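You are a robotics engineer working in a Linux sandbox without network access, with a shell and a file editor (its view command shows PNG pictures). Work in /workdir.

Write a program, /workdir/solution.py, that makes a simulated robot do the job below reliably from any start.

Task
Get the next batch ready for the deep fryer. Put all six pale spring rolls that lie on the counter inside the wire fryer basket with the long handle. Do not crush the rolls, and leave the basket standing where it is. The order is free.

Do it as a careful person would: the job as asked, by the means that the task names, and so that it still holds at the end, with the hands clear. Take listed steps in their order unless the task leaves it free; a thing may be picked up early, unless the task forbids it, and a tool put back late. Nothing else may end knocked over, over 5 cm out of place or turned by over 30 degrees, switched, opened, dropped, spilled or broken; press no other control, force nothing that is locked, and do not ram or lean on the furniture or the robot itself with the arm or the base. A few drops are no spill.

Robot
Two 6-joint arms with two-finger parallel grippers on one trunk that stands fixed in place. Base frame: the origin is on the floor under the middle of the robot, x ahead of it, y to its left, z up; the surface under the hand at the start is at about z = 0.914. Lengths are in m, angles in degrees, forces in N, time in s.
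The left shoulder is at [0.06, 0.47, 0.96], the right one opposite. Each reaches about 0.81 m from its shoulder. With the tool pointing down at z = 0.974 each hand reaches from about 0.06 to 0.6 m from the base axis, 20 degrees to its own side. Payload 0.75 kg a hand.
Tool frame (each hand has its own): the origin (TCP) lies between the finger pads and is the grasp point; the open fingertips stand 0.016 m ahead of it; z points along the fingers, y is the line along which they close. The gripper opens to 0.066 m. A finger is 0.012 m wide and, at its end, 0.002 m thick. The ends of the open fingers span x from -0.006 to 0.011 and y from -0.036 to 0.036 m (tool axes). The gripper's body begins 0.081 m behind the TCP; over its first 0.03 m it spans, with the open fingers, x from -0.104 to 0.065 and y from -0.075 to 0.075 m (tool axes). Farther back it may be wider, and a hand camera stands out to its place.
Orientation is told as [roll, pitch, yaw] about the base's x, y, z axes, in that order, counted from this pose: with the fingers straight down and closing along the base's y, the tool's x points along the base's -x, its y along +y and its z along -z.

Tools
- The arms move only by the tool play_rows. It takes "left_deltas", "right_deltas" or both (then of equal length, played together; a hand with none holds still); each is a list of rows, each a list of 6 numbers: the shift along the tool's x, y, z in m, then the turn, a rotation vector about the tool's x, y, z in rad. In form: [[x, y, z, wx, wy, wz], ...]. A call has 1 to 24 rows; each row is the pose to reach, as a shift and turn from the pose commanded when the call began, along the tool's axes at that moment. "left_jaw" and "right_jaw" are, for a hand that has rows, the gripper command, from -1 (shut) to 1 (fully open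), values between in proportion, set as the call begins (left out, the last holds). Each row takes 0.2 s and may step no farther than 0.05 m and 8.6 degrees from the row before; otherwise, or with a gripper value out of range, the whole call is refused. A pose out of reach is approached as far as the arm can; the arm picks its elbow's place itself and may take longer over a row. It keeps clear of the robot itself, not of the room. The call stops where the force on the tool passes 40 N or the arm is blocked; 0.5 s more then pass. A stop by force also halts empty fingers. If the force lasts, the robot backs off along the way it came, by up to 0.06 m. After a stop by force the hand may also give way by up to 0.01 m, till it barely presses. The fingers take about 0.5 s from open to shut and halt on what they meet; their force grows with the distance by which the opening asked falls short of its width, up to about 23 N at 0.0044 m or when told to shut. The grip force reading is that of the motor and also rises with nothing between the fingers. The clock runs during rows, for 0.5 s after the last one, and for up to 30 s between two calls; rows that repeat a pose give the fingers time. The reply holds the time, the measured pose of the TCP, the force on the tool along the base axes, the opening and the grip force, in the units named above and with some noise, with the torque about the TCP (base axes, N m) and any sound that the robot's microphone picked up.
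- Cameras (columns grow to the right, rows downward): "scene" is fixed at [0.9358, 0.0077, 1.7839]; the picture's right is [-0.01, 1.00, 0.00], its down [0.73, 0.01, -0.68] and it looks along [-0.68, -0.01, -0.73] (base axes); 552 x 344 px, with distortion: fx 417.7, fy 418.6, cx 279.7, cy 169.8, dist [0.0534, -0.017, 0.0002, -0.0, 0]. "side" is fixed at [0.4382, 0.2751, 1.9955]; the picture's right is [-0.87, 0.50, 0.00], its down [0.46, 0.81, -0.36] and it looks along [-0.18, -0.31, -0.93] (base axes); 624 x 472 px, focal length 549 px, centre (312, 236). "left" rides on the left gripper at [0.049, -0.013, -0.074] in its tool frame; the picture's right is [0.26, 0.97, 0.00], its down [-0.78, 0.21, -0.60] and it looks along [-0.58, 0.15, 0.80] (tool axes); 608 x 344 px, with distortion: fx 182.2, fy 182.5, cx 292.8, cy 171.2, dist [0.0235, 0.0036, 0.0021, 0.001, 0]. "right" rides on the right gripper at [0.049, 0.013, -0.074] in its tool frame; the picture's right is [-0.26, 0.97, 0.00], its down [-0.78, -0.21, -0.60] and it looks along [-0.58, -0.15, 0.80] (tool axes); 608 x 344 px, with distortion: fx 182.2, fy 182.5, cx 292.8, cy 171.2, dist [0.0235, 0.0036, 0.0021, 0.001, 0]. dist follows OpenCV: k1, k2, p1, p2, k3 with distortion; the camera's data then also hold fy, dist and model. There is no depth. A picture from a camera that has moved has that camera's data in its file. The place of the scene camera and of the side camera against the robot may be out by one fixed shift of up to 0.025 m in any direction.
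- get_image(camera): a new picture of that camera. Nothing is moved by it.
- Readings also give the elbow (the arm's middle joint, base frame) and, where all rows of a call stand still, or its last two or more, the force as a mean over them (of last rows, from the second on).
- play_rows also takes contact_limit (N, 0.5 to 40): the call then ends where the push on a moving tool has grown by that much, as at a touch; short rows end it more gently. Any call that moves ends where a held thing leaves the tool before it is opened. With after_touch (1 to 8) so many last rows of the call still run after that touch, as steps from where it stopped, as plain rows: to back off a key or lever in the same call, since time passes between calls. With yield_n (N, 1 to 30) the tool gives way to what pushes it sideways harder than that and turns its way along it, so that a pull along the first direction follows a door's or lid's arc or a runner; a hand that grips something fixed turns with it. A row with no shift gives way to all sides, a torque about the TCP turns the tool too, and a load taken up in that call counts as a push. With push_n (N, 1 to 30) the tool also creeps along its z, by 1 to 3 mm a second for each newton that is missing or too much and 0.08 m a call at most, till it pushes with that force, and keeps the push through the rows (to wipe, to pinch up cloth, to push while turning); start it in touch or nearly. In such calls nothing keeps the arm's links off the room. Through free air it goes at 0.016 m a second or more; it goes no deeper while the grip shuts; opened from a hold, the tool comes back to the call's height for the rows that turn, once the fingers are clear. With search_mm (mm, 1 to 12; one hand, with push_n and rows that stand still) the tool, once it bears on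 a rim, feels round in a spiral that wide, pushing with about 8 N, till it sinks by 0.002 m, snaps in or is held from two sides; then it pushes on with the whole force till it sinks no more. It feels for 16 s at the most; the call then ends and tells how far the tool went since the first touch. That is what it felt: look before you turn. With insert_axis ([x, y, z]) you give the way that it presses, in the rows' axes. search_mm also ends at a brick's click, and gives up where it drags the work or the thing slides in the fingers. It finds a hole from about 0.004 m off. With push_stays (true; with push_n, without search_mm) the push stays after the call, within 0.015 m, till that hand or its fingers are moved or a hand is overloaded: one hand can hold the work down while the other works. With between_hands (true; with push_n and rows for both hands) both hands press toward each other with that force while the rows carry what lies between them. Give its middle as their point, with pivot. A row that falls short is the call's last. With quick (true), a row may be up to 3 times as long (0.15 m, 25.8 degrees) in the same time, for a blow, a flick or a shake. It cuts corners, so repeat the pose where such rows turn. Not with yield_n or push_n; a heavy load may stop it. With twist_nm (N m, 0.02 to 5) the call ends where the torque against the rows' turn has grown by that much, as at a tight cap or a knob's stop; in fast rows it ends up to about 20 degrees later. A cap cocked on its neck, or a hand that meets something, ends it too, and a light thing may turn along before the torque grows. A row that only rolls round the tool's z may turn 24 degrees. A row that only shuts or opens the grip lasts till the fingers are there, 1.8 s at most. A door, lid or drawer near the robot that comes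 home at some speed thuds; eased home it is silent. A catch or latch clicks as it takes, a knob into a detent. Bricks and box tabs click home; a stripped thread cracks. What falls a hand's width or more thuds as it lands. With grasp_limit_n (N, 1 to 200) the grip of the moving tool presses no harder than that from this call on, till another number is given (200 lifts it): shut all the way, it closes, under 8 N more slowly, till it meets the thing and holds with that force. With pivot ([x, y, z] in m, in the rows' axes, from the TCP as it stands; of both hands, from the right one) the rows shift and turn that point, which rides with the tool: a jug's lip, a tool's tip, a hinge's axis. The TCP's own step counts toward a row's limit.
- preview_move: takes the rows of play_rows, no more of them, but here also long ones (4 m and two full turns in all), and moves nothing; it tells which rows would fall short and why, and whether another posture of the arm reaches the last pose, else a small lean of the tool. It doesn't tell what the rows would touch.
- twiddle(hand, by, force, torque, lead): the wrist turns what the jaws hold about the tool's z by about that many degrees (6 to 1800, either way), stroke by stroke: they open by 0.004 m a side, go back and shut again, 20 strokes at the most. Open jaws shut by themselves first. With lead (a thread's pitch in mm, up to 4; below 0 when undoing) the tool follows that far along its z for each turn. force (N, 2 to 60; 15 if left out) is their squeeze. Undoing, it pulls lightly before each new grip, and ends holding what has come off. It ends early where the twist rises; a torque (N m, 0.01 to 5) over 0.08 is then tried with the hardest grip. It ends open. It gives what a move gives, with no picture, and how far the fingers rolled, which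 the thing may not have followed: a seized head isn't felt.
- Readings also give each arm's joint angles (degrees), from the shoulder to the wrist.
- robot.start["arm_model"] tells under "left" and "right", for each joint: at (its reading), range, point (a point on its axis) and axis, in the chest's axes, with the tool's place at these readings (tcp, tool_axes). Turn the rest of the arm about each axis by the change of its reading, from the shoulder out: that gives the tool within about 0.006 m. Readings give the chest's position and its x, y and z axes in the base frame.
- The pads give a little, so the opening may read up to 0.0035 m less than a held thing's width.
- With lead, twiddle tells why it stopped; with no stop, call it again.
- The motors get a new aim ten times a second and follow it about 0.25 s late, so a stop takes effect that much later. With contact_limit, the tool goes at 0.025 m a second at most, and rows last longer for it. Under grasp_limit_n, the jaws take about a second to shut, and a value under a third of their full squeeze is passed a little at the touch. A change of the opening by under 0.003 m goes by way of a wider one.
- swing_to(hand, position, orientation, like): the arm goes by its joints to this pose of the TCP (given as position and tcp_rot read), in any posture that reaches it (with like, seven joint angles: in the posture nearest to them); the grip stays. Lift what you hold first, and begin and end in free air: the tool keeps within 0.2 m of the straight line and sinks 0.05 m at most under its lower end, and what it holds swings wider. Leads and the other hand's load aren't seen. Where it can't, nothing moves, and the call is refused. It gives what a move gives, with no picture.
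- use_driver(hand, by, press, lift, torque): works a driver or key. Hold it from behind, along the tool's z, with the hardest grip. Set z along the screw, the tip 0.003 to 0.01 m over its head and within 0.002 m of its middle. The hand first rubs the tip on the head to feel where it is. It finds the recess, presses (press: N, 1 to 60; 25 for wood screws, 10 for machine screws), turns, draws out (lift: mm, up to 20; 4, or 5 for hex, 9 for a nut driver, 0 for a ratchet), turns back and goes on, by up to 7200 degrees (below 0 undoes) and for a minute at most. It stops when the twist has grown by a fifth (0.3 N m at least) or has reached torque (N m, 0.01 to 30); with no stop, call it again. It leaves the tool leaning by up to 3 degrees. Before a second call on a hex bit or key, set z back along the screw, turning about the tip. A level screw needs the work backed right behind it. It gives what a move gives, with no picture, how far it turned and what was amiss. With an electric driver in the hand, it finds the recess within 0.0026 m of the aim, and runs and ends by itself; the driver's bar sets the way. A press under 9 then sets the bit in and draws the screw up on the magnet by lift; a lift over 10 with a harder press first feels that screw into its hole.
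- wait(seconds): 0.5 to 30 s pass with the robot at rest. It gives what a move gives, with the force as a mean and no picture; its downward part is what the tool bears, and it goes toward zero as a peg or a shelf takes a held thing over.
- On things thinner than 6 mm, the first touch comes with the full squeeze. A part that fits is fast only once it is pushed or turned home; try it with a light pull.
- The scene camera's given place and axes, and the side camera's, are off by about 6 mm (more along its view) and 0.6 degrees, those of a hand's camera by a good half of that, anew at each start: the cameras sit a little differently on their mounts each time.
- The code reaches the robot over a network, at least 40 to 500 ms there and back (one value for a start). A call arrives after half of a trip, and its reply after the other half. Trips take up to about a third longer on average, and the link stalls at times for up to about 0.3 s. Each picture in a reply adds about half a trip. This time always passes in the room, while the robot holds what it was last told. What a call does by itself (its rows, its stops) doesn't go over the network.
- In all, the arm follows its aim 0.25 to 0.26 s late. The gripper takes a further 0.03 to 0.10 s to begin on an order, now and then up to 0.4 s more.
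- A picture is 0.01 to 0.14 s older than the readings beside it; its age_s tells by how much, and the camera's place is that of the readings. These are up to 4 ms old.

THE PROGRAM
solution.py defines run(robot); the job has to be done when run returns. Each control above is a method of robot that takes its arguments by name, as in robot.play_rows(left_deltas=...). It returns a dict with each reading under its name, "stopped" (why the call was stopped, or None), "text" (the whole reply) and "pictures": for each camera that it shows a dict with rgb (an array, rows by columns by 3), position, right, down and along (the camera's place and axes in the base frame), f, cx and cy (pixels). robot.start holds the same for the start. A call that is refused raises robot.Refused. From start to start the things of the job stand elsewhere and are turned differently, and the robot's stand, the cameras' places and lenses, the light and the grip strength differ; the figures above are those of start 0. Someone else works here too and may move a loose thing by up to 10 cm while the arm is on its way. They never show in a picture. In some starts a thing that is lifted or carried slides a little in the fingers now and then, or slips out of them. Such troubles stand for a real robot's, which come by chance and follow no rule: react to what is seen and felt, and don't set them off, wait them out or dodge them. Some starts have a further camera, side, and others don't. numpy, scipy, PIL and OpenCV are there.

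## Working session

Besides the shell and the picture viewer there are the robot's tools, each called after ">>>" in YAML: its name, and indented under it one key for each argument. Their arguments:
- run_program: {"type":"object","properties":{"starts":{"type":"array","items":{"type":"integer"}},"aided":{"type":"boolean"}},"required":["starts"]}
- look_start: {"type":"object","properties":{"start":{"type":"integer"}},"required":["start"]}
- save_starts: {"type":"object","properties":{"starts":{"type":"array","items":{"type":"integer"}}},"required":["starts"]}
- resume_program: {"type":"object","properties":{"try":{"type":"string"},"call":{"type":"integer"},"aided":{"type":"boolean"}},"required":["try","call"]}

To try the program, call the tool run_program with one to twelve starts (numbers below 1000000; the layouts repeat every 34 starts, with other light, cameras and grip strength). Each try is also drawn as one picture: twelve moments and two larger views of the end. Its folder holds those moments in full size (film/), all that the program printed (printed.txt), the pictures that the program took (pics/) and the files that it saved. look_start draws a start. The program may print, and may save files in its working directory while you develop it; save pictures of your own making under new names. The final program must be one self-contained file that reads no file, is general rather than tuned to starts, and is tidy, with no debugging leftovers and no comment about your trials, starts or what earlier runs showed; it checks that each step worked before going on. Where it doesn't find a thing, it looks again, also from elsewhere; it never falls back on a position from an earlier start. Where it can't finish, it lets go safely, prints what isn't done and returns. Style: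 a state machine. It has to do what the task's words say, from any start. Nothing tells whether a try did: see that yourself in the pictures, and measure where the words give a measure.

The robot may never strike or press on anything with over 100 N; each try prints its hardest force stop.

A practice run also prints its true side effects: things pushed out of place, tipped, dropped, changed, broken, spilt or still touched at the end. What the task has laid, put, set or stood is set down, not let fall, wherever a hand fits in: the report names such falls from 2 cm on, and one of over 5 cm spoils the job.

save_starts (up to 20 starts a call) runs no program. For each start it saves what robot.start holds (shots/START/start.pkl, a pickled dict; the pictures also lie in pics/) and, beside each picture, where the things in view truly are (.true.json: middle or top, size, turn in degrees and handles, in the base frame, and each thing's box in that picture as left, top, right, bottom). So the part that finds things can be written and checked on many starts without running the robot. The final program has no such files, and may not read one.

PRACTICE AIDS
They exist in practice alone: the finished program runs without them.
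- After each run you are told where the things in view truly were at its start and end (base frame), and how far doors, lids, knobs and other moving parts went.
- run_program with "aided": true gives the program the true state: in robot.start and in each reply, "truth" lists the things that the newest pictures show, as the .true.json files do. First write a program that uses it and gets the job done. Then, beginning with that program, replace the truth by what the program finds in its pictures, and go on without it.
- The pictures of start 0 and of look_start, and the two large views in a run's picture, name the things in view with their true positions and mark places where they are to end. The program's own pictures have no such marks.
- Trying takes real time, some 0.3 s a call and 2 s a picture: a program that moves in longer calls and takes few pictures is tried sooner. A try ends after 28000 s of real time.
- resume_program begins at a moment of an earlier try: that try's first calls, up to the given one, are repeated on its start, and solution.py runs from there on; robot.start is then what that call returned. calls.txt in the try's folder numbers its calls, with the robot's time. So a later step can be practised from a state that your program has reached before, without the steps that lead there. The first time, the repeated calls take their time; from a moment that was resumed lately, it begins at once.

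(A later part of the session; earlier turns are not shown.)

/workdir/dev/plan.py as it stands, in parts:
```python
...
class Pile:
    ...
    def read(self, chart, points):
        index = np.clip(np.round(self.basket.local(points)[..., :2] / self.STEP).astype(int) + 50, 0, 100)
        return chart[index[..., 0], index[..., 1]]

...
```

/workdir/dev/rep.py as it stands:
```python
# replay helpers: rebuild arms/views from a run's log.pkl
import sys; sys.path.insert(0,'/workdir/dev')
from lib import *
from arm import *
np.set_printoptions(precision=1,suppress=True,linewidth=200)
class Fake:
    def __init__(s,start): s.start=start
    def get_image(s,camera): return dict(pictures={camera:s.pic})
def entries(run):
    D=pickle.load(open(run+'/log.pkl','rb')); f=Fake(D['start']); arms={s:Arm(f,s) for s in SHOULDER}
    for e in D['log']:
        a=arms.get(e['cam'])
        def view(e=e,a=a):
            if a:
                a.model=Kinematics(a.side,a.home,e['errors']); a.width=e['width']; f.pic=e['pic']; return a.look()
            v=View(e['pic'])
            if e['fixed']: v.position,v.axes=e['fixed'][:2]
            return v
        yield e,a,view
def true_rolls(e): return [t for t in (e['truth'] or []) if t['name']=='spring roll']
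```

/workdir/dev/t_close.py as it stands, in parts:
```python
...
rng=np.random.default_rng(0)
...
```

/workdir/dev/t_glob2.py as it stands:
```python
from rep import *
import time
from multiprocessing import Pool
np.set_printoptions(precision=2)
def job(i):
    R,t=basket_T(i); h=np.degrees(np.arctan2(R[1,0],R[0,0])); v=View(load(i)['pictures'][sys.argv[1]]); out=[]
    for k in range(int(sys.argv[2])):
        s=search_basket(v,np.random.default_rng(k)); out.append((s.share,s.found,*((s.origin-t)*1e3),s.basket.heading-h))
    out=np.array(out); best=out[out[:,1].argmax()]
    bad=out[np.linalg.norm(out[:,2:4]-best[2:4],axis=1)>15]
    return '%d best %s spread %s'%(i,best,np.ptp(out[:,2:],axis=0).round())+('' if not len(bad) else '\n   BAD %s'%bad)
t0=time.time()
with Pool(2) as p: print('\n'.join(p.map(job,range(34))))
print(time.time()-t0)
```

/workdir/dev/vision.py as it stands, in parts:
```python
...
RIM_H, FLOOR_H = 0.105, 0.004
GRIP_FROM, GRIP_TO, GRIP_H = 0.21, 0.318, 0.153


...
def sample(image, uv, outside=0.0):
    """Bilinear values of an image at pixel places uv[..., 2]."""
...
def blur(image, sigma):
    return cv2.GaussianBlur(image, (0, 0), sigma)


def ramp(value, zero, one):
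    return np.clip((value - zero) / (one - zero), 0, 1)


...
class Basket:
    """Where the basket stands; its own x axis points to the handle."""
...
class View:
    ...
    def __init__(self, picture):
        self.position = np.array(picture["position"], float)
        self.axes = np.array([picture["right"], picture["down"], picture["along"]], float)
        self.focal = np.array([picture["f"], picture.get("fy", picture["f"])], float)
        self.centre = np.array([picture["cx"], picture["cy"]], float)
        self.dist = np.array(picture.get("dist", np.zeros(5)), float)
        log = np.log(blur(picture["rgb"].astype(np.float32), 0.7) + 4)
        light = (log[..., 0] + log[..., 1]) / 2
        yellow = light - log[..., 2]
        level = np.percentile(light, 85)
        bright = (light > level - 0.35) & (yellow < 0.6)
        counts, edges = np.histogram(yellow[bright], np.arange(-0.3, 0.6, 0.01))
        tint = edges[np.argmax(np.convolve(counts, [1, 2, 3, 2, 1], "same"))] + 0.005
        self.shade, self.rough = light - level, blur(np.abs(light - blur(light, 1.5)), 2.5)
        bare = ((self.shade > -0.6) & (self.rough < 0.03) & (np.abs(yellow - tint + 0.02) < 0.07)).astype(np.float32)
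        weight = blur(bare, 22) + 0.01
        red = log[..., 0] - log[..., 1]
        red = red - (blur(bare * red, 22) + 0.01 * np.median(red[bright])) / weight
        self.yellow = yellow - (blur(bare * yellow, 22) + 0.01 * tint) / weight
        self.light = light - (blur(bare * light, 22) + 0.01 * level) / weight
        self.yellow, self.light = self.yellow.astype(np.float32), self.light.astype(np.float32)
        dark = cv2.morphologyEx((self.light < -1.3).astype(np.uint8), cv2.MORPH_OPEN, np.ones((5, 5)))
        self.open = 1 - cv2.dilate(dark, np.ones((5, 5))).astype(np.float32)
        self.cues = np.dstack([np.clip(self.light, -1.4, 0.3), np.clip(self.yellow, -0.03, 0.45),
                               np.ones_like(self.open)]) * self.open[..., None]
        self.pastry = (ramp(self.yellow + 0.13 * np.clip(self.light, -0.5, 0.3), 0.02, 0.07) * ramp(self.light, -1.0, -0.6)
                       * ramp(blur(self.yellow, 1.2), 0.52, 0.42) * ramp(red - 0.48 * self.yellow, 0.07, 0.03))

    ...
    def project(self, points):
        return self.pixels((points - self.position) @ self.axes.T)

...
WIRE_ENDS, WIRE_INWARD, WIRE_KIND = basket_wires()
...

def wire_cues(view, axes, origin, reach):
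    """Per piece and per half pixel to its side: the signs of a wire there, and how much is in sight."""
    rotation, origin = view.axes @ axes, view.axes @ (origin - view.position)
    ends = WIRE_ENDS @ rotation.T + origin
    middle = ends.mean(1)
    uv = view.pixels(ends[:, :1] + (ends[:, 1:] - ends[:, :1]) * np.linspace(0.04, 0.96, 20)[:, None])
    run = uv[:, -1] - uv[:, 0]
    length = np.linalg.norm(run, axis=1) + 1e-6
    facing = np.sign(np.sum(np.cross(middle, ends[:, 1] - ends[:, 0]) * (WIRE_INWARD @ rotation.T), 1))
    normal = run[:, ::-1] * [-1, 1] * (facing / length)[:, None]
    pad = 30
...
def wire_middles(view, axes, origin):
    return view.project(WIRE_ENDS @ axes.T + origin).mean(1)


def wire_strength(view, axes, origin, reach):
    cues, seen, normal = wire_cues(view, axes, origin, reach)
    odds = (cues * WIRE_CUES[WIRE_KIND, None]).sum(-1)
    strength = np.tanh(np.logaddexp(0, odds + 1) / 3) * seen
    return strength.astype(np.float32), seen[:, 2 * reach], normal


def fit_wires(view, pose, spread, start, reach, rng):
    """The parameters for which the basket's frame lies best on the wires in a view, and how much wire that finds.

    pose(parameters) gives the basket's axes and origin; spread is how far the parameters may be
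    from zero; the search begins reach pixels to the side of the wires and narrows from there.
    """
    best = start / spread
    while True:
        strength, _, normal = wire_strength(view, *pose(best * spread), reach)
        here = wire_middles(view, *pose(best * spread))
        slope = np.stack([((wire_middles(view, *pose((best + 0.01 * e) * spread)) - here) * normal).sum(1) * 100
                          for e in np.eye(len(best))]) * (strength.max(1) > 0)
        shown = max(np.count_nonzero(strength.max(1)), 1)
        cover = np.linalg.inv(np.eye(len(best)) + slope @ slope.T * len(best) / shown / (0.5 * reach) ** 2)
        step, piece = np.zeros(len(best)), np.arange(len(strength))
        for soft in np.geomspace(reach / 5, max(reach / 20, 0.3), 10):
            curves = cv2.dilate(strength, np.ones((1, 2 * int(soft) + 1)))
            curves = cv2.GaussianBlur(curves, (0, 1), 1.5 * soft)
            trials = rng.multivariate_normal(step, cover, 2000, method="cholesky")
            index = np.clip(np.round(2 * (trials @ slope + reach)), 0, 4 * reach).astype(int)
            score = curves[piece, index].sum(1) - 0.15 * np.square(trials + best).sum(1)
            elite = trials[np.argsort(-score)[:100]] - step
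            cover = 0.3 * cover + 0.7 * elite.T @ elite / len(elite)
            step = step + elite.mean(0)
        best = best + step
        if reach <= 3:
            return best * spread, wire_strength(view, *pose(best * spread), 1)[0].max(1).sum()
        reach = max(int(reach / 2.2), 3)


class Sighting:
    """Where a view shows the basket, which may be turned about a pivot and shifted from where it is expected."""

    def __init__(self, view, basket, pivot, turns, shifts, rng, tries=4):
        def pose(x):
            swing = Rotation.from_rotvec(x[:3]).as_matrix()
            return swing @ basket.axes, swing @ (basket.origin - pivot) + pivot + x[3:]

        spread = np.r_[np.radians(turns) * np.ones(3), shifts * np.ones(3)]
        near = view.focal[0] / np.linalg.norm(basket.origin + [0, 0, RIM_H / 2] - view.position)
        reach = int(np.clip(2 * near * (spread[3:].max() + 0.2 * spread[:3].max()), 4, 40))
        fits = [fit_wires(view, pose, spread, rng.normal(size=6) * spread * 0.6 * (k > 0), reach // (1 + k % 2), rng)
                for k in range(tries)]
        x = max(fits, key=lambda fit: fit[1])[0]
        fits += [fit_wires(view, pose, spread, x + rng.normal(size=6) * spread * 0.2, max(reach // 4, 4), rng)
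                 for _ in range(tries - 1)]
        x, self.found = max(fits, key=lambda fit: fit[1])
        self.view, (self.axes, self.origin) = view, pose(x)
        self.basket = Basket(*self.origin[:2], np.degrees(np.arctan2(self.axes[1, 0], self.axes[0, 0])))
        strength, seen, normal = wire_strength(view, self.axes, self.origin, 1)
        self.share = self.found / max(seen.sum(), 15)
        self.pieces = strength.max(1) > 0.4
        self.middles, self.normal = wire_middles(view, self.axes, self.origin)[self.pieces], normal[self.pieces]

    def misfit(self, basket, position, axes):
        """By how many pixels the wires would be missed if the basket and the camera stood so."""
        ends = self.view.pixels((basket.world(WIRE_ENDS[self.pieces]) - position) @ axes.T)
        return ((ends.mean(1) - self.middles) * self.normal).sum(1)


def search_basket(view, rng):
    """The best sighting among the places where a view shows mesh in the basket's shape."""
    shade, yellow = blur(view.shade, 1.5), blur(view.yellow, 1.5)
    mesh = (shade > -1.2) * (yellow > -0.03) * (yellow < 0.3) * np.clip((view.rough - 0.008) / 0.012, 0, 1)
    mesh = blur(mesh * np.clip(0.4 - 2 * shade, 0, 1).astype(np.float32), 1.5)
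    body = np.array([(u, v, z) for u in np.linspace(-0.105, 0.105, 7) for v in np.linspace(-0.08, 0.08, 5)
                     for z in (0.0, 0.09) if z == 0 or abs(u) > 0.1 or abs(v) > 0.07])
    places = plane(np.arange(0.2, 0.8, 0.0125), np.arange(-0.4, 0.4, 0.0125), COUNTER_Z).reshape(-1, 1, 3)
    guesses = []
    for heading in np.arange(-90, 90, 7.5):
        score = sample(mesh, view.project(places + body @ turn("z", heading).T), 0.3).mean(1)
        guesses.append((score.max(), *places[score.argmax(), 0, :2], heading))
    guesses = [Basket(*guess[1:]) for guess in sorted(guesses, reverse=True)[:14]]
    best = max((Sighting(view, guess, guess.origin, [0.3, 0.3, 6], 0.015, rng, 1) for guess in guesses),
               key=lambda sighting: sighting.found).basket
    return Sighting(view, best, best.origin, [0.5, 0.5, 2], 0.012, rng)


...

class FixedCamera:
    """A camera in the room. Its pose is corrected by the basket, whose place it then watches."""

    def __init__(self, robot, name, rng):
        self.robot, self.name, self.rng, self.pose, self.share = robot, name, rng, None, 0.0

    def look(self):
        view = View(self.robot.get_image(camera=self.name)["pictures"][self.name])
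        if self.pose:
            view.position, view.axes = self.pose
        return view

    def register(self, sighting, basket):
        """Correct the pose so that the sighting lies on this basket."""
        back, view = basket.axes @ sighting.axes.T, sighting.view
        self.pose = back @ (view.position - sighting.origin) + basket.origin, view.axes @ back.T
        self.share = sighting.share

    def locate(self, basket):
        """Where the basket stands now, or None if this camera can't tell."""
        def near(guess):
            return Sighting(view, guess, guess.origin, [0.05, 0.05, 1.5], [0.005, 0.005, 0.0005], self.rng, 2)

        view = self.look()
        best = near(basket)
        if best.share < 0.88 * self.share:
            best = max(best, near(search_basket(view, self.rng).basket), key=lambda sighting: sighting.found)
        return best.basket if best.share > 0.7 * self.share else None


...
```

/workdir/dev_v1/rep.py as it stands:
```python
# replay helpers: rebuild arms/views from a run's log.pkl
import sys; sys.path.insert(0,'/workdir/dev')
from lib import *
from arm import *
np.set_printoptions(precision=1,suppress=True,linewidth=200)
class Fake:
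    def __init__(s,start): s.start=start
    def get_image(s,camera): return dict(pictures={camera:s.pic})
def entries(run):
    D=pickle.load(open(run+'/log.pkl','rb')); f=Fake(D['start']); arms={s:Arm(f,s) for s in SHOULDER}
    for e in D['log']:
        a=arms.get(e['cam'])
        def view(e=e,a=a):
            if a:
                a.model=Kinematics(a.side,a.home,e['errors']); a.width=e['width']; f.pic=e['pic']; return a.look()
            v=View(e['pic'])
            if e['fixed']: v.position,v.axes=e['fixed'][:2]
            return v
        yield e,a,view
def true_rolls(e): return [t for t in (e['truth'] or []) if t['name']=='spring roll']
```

View /workdir/dev/c.png

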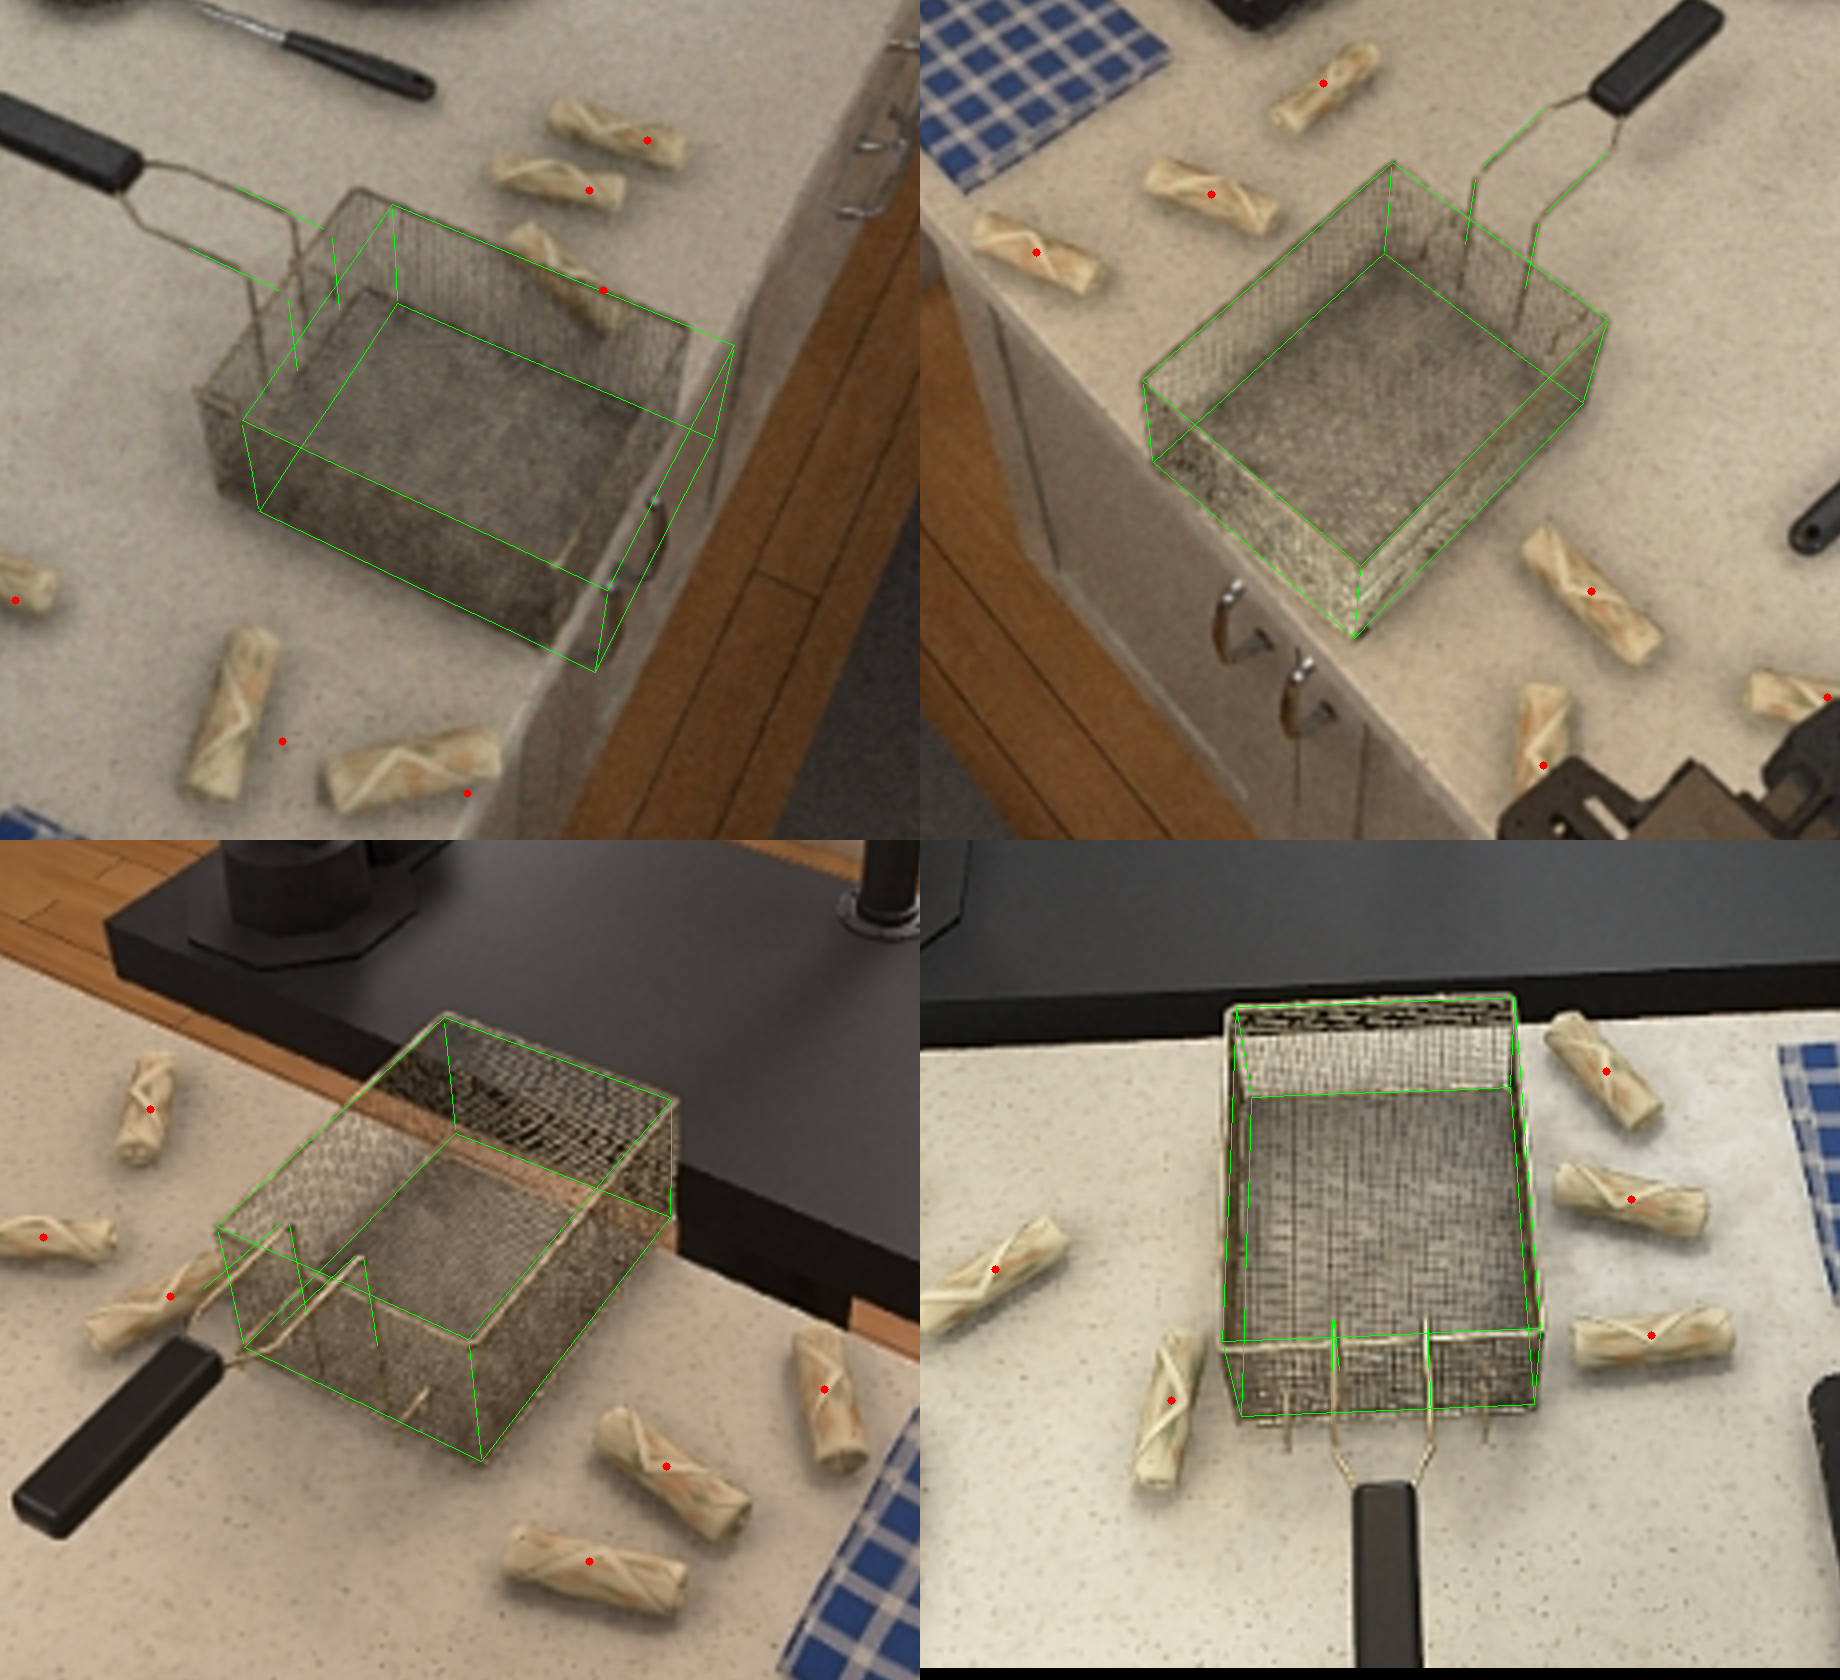

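```bash
cd /workdir
python3 - <<'E'
v=open('dev/vision.py').read()
v=v.replace('''GRIP_FROM, GRIP_TO, GRIP_H = 0.21, 0.318, 0.153
''','''GRIP_H = 0.153
''')
v=v.replace('''

def wire_cues(view''','''
# Points on the handle's black grip (counted +1) and just off its ends and sides (counted -1).
GRIP_SPOTS = np.array([[u, v, GRIP_H] for u, v in ((0.222, 0), (0.262, 0), (0.304, 0), (0.191, 0), (0.338, 0),
                                                   (0.262, -0.034), (0.262, 0.034))])
GRIP_WEIGHTS = np.array([2.5, 2, 2.5, -2.5, -2.5, -1, -1])


def wire_cues(view''',1)
v=v.replace('''        self.cues = np.dstack(''','''        self.black = blur(ramp(self.light, -0.7, -1.2), 1.0)
        self.cues = np.dstack(''')
old=v[v.index("def fit_wires("):v.index("class Sighting:")]
new='''def fit_wires(view, pose, spread, start, reach, rng):
    """The parameters for which the basket lies best on the wires and the grip in a view, and how much of them that finds.

    pose(parameters) gives the basket's axes and origin; spread is how far the parameters may be
    from zero; the search begins reach pixels to the side of the wires and narrows from there.
    """
    def marks(x):
        axes, origin = pose(x * spread)
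        return np.vstack([wire_middles(view, axes, origin), view.project(GRIP_SPOTS @ axes.T + origin)])

    best, count = start / spread, len(WIRE_ENDS)
    while True:
        strength, _, normal = wire_strength(view, *pose(best * spread), reach)
        here = marks(best)
        drift = np.stack([(marks(best + 0.01 * e) - here) * 100 for e in np.eye(len(best))])
        slope = (drift[:, :count] * normal).sum(2) * (strength.max(1) > 0)
        shown = max(np.count_nonzero(strength.max(1)), 1)
        cover = np.linalg.inv(np.eye(len(best)) + slope @ slope.T * len(best) / shown / (0.5 * reach) ** 2)
        step, piece = np.zeros(len(best)), np.arange(count)
        for soft in np.geomspace(reach / 5, max(reach / 20, 0.3), 10):
            curves = cv2.dilate(strength, np.ones((1, 2 * int(soft) + 1)))
            curves = cv2.GaussianBlur(curves, (0, 1), 1.5 * soft)
            trials = rng.multivariate_normal(step, cover, 2000, method="cholesky")
            index = np.clip(np.round(2 * (trials @ slope + reach)), 0, 4 * reach).astype(int)
            score = curves[piece, index].sum(1) - 0.15 * np.square(trials + best).sum(1)
            score += sample(view.black, here[count:] + np.tensordot(trials, drift[:, count:], 1), 0.5) @ GRIP_WEIGHTS
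            elite = trials[np.argsort(-score)[:100]] - step
            cover = 0.3 * cover + 0.7 * elite.T @ elite / len(elite)
            step = step + elite.mean(0)
        best = best + step
        if reach <= 3:
            grip = sample(view.black, marks(best)[count:], 0.5) @ GRIP_WEIGHTS
            return best * spread, wire_strength(view, *pose(best * spread), 1)[0].max(1).sum() + grip
        reach = max(int(reach / 2.2), 3)


'''
v=v.replace(old,new)
v=v.replace("self.share = self.found / max(seen.sum(), 15)","self.share = strength.max(1).sum() / max(seen.sum(), 15)")
old=v[v.index("    return Sighting(view, best, best.origin, [0.5, 0.5, 2], 0.012, rng)"):v.index("class FixedCamera:")]
v=v.replace(old,'''    ahead, turned = (Sighting(view, Basket(*best.origin[:2], best.heading + half), best.origin, [0.5, 0.5, 2], 0.012, rng)
                     for half in (0, 180))
    return turned if turned.found > ahead.found + 4 else ahead


''')
open('dev/vision.py','w').write(v)
s=open('dev/t_glob2.py').read()
s=s.replace("return '%d best","vv=Sighting(v,Basket(*s.origin[:2],s.basket.heading+180),s.origin,[.5,.5,2],.012,np.random.default_rng(0)); fl=vv.found-s.found\n    return 'flip %.1f '%fl+'%d best")
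open('dev/t_glob2.py','w').write(s)
E
OMP_NUM_THREADS=1 python3 dev/t_glob2.py scene 3;  OMP_NUM_THREADS=1 python3 dev/t_glob2.py side 2 | cut -c1-100
```

```text
flip -1.5 0 best [  0.69  29.56 -13.4   -5.29  -5.03   0.02] spread [2. 0. 2. 0.]
flip -4.0 1 best [  0.7   30.6  -10.63  -3.48  23.09  -0.56] spread [28.  3. 46.  0.]
   BAD [[  0.67  29.5  -36.39  -0.19 -19.    -0.36]]
flip -8.7 2 best [  0.62  33.28 -21.33   2.78 -22.86   1.09] spread [1. 2. 3. 0.]
flip -4.3 3 best [  0.69  30.65  -6.56 -21.94   3.18   0.9 ] spread [1. 0. 2. 0.]
flip -8.3 4 best [  0.56  30.97 -16.34  -6.72  -4.78   0.2 ] spread [1. 0. 1. 0.]
flip -6.8 5 best [  0.63  29.86  -6.74 -13.89  25.61  -1.69] spread [2. 1. 4. 0.]
flip -8.1 6 best [  0.7   34.89  -4.65  -2.82 -11.2    0.15] spread [0. 0. 1. 0.]
flip -4.9 7 best [  0.68  31.84  10.39  -3.71 -24.55  -0.33] spread [2. 1. 3. 0.]
flip -4.4 8 best [ 0.75 36.   -3.72 -0.82 -3.19  0.83] spread [0. 1. 2. 0.]
flip -5.7 9 best [ 0.63 29.41  1.03  0.75 -9.64  1.26] spread [0. 1. 2. 1.]
flip -6.8 10 best [ 0.64 31.59  4.72  8.63 -2.15  1.41] spread [1. 0. 1. 0.]
flip -10.5 11 best [ 0.81 38.7  31.16  1.31 -6.09 -1.09] spread [0. 0. 1. 0.]
flip -4.0 12 best [  0.69  32.02   6.52 -12.51   4.58   0.4 ] spread [1. 2. 2. 0.]
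flip -9.1 13 best [  0.63  33.71  12.11   2.15 -10.57  -0.14] spread [2. 0. 2. 0.]
flip -8.0 14 best [  0.72  35.13  -3.98 -22.69 -20.17   0.24] spread [1. 1. 1. 0.]
flip -7.3 15 best [ 0.57 26.13 15.64 -7.55 -3.2  -0.63] spread [2. 3. 3. 0.]
flip -7.9 16 best [ 0.61 30.77 -8.77 11.38 -6.41  0.27] spread [0. 1. 2. 0.]
flip -6.5 17 best [  0.69  34.42 -18.94  -8.88   2.85   0.23] spread [0. 1. 1. 0.]
flip -9.9 18 best [  0.7   34.05  16.09   4.05 -18.03   0.52] spread [1. 0. 2. 1.]
flip -7.9 19 best [ 0.63 32.8  -5.65 -8.77 -4.28  0.24] spread [1. 2. 2. 0.]
flip -6.3 20 best [ 0.66 33.77 -4.63 -4.81 11.38  0.72] spread [1. 0. 2. 0.]
flip -5.3 21 best [ 0.65 30.63 22.66  7.99 -3.82 -0.24] spread [0. 0. 0. 0.]
flip -5.5 22 best [  0.56  28.89 -22.17  24.74  -5.81  -2.26] spread [1. 4. 2. 2.]
flip -7.2 23 best [  0.52  26.99 -17.16  14.42 -22.83  -0.37] spread [1. 2. 2. 0.]
flip -7.6 24 best [  0.65  32.17  14.47  -0.57 -17.95  -1.64] spread [2. 1. 3. 0.]
flip -8.7 25 best [ 0.43 24.11  2.37 11.62 -6.34  0.4 ] spread [2. 2. 4. 0.]
flip -7.7 26 best [ 0.65 31.53 -2.19  4.44 -2.72 -0.41] spread [0. 1. 1. 0.]
flip -9.6 27 best [  0.72  35.37  -9.49  11.13 -18.28   2.04] spread [0. 1. 1. 0.]
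flip -8.4 28 best [  0.69  35.31  -1.03 -14.    -7.25   1.37] spread [0. 1. 1. 0.]
flip -7.4 29 best [  0.43  24.71 -20.18 -15.99 -12.53   1.08] spread [2. 2. 2. 0.]
flip -5.2 30 best [  0.78  33.09 -27.55  -1.7  -23.52  -1.56] spread [2. 0. 3. 0.]
flip -9.7 31 best [  0.59  30.52  -8.94 -11.6   -5.07   0.6 ] spread [0. 1. 1. 0.]
flip -7.1 32 best [ 0.8  38.94 22.24  2.13  2.96 -0.89] spread [0. 1. 1. 0.]
flip -7.7 33 best [  0.63  29.37  -2.65 -23.61 -17.84   0.47] spread [1. 1. 1. 0.]
136.0487048625946
flip -6.5 0 best [ 0.8  36.1  -5.68 -6.85 -4.26  0.89] spread [0. 1. 1. 0.]
flip -5.8 1 best [  0.65  30.27 -16.     8.19   9.54  -0.31] spread [1. 0. 2. 0.]
flip -7.6 2 best [  0.86  36.73 -20.61   5.87   2.19   0.1 ] spread [0. 1. 1. 0.]
flip -3.1 3 best [  0.72  29.74  -0.67 -17.11  21.34   0.45] spread [0. 0. 1. 0.]
flip -7.8 4 best [  0.81  39.06 -21.31  -1.7    6.28  -0.08] spread [0. 0. 0. 0.]
flip -6.6 5 best [  0.83  38.47  -9.66 -15.64 -14.63  -0.02] spread [0. 0. 0. 0.]
flip -2.7 6 best [  0.88  33.26  -6.   -14.69  -5.06  -0.54] spread [0. 0. 1. 0.]
flip -4.5 7 best [  0.84  35.45  16.22 -10.78  -4.29  -0.27] spread [0. 0. 1. 0.]
flip -5.8 8 best [  0.84  33.23 -11.75  -0.73   3.74   0.26] spread [0. 0. 1. 0.]
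flip -0.2 9 best [  0.88  34.38 -10.82  17.99   4.64   0.12] spread [0. 0. 0. 0.]
flip -8.8 10 best [ 0.87 34.85  6.94 13.33 15.21  0.54] spread [0. 0. 4. 0.]
flip -5.3 11 best [ 0.84 34.46 11.04  2.35 -4.95 -0.51] spread [0. 0. 2. 0.]
flip -7.9 12 best [  0.9   37.65   7.23 -15.08   0.83   0.23] spread [0. 1. 0. 0.]
flip -7.5 13 best [ 0.7  33.62 12.43  8.56  1.78  0.23] spread [1. 0. 2. 0.]
flip -6.3 14 best [  0.85  36.09  -7.67 -14.45  -8.4   -0.1 ] spread [0. 0. 1. 0.]
flip -5.2 15 best [ 0.76 32.25  5.04 12.68  0.75 -0.48] spread [0. 0. 1. 0.]
flip -0.9 16 best [  0.7   30.59  16.    21.5  -16.77   0.2 ] spread [0. 0. 1. 0.]
flip -6.0 17 best [ 0.81 34.14 -8.54 14.26  0.11  0.07] spread [0. 0. 1. 0.]
flip -3.0 18 best [ 0.77 32.48  9.68 -0.03 -3.88  0.19] spread [0. 0. 0. 0.]
flip -5.8 19 best [  0.8   33.28 -14.64 -19.69  -1.8   -0.06] spread [0. 0. 1. 0.]
flip -3.6 20 best [  0.86  34.61 -12.01 -14.18 -10.75  -0.14] spread [0. 0. 0. 0.]
flip -1.0 21 best [ 0.72 31.43 10.3   6.11 -6.96  0.33] spread [0. 0. 2. 0.]
flip -3.6 22 best [ 0.67 29.74 -1.08 21.79 -8.5  -0.39] spread [0. 0. 2. 0.]
flip -4.6 23 best [  0.72  31.48  -7.84   9.77 -11.83   0.49] spread [1. 0. 2. 0.]
flip -6.2 24 best [  0.73  32.44  20.06  -7.34 -11.29  -0.8 ] spread [13.  5. 32.  0.]
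flip -8.3 25 best [  0.87  34.84 -12.76   9.13  -0.08   0.69] spread [0. 0. 4. 0.]
flip -2.4 26 best [ 0.8  32.99 13.67  1.68 -4.77 -0.74] spread [0. 0. 0. 0.]
flip -4.6 27 best [  0.76  34.3  -16.29  -9.35  13.27  -0.08] spread [0. 0. 1. 0.]
flip -3.0 28 best [ 0.81 33.9   7.88 -5.79 -5.15 -0.09] spread [1. 0. 3. 0.]
flip -4.8 29 best [  0.66  31.8  -17.55  -2.96  -4.37  -0.35] spread [0. 0. 1. 0.]
flip -5.6 30 best [  0.89  36.49 -10.51   1.91   3.09  -0.37] spread [0. 0. 1. 0.]
flip -1.7 31 best [  0.88  32.21  -6.67 -15.35  -0.41  -0.28] spread [0. 0. 0. 0.]
flip 0.0 32 best [  0.89  32.62   7.64 -11.94  11.67   0.36] spread [0. 0. 2. 0.]
flip -3.8 33 best [  0.85  36.19  10.56 -14.81  -4.53  -0.47] spread [0. 0. 2. 0.]
95.0766499042511
```

```bash
cd /workdir; ls; ls dev; wc -l dev/vision.py dev/plan.py dev/arm.py dev/main.py; ls runs
```

```text
dev
dev_v1
pics
runs
shots
solution.py
start0
arm.py
basket_meas.py
build.py
c.png
c0.png
c1.png
c18.png
c19.png
c2.png
c8.png
debug.py
fit0.pkl
fit18.pkl
fit8.pkl
gprof.py
head.py
lib.py
m_left.png
m_right.png
main.py
o1.txt
o2.txt
plan.py
reg.pkl
rep.py
s0.png
s1.png
s2.png
sets.pkl
sheet.py
show.py
t_close.py
t_close2.py
t_dry.py
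t_feas.py
t_feat.py
t_feat2.py
t_fit.py
t_force.py
t_fric.py
t_glob.py
t_glob2.py
t_held.py
t_last.py
t_mask.py
t_masks.py
t_model.py
t_model2.py
t_model3.py
t_reg.py
t_rolls.py
t_rolls2.py
t_sim.py
t_tips.py
t_track.py
t_train.py
vision.py
x_force.py
  408 dev/vision.py
  247 dev/plan.py
  251 dev/arm.py
  336 dev/main.py
 1242 total
003_start8
004_start8
005_start0
005_start19
006_start0
006_start18
006_start8
007_start0
008_start0
009_start0
010_start0
011_start0
012_start2
012_start25
012_start6
```

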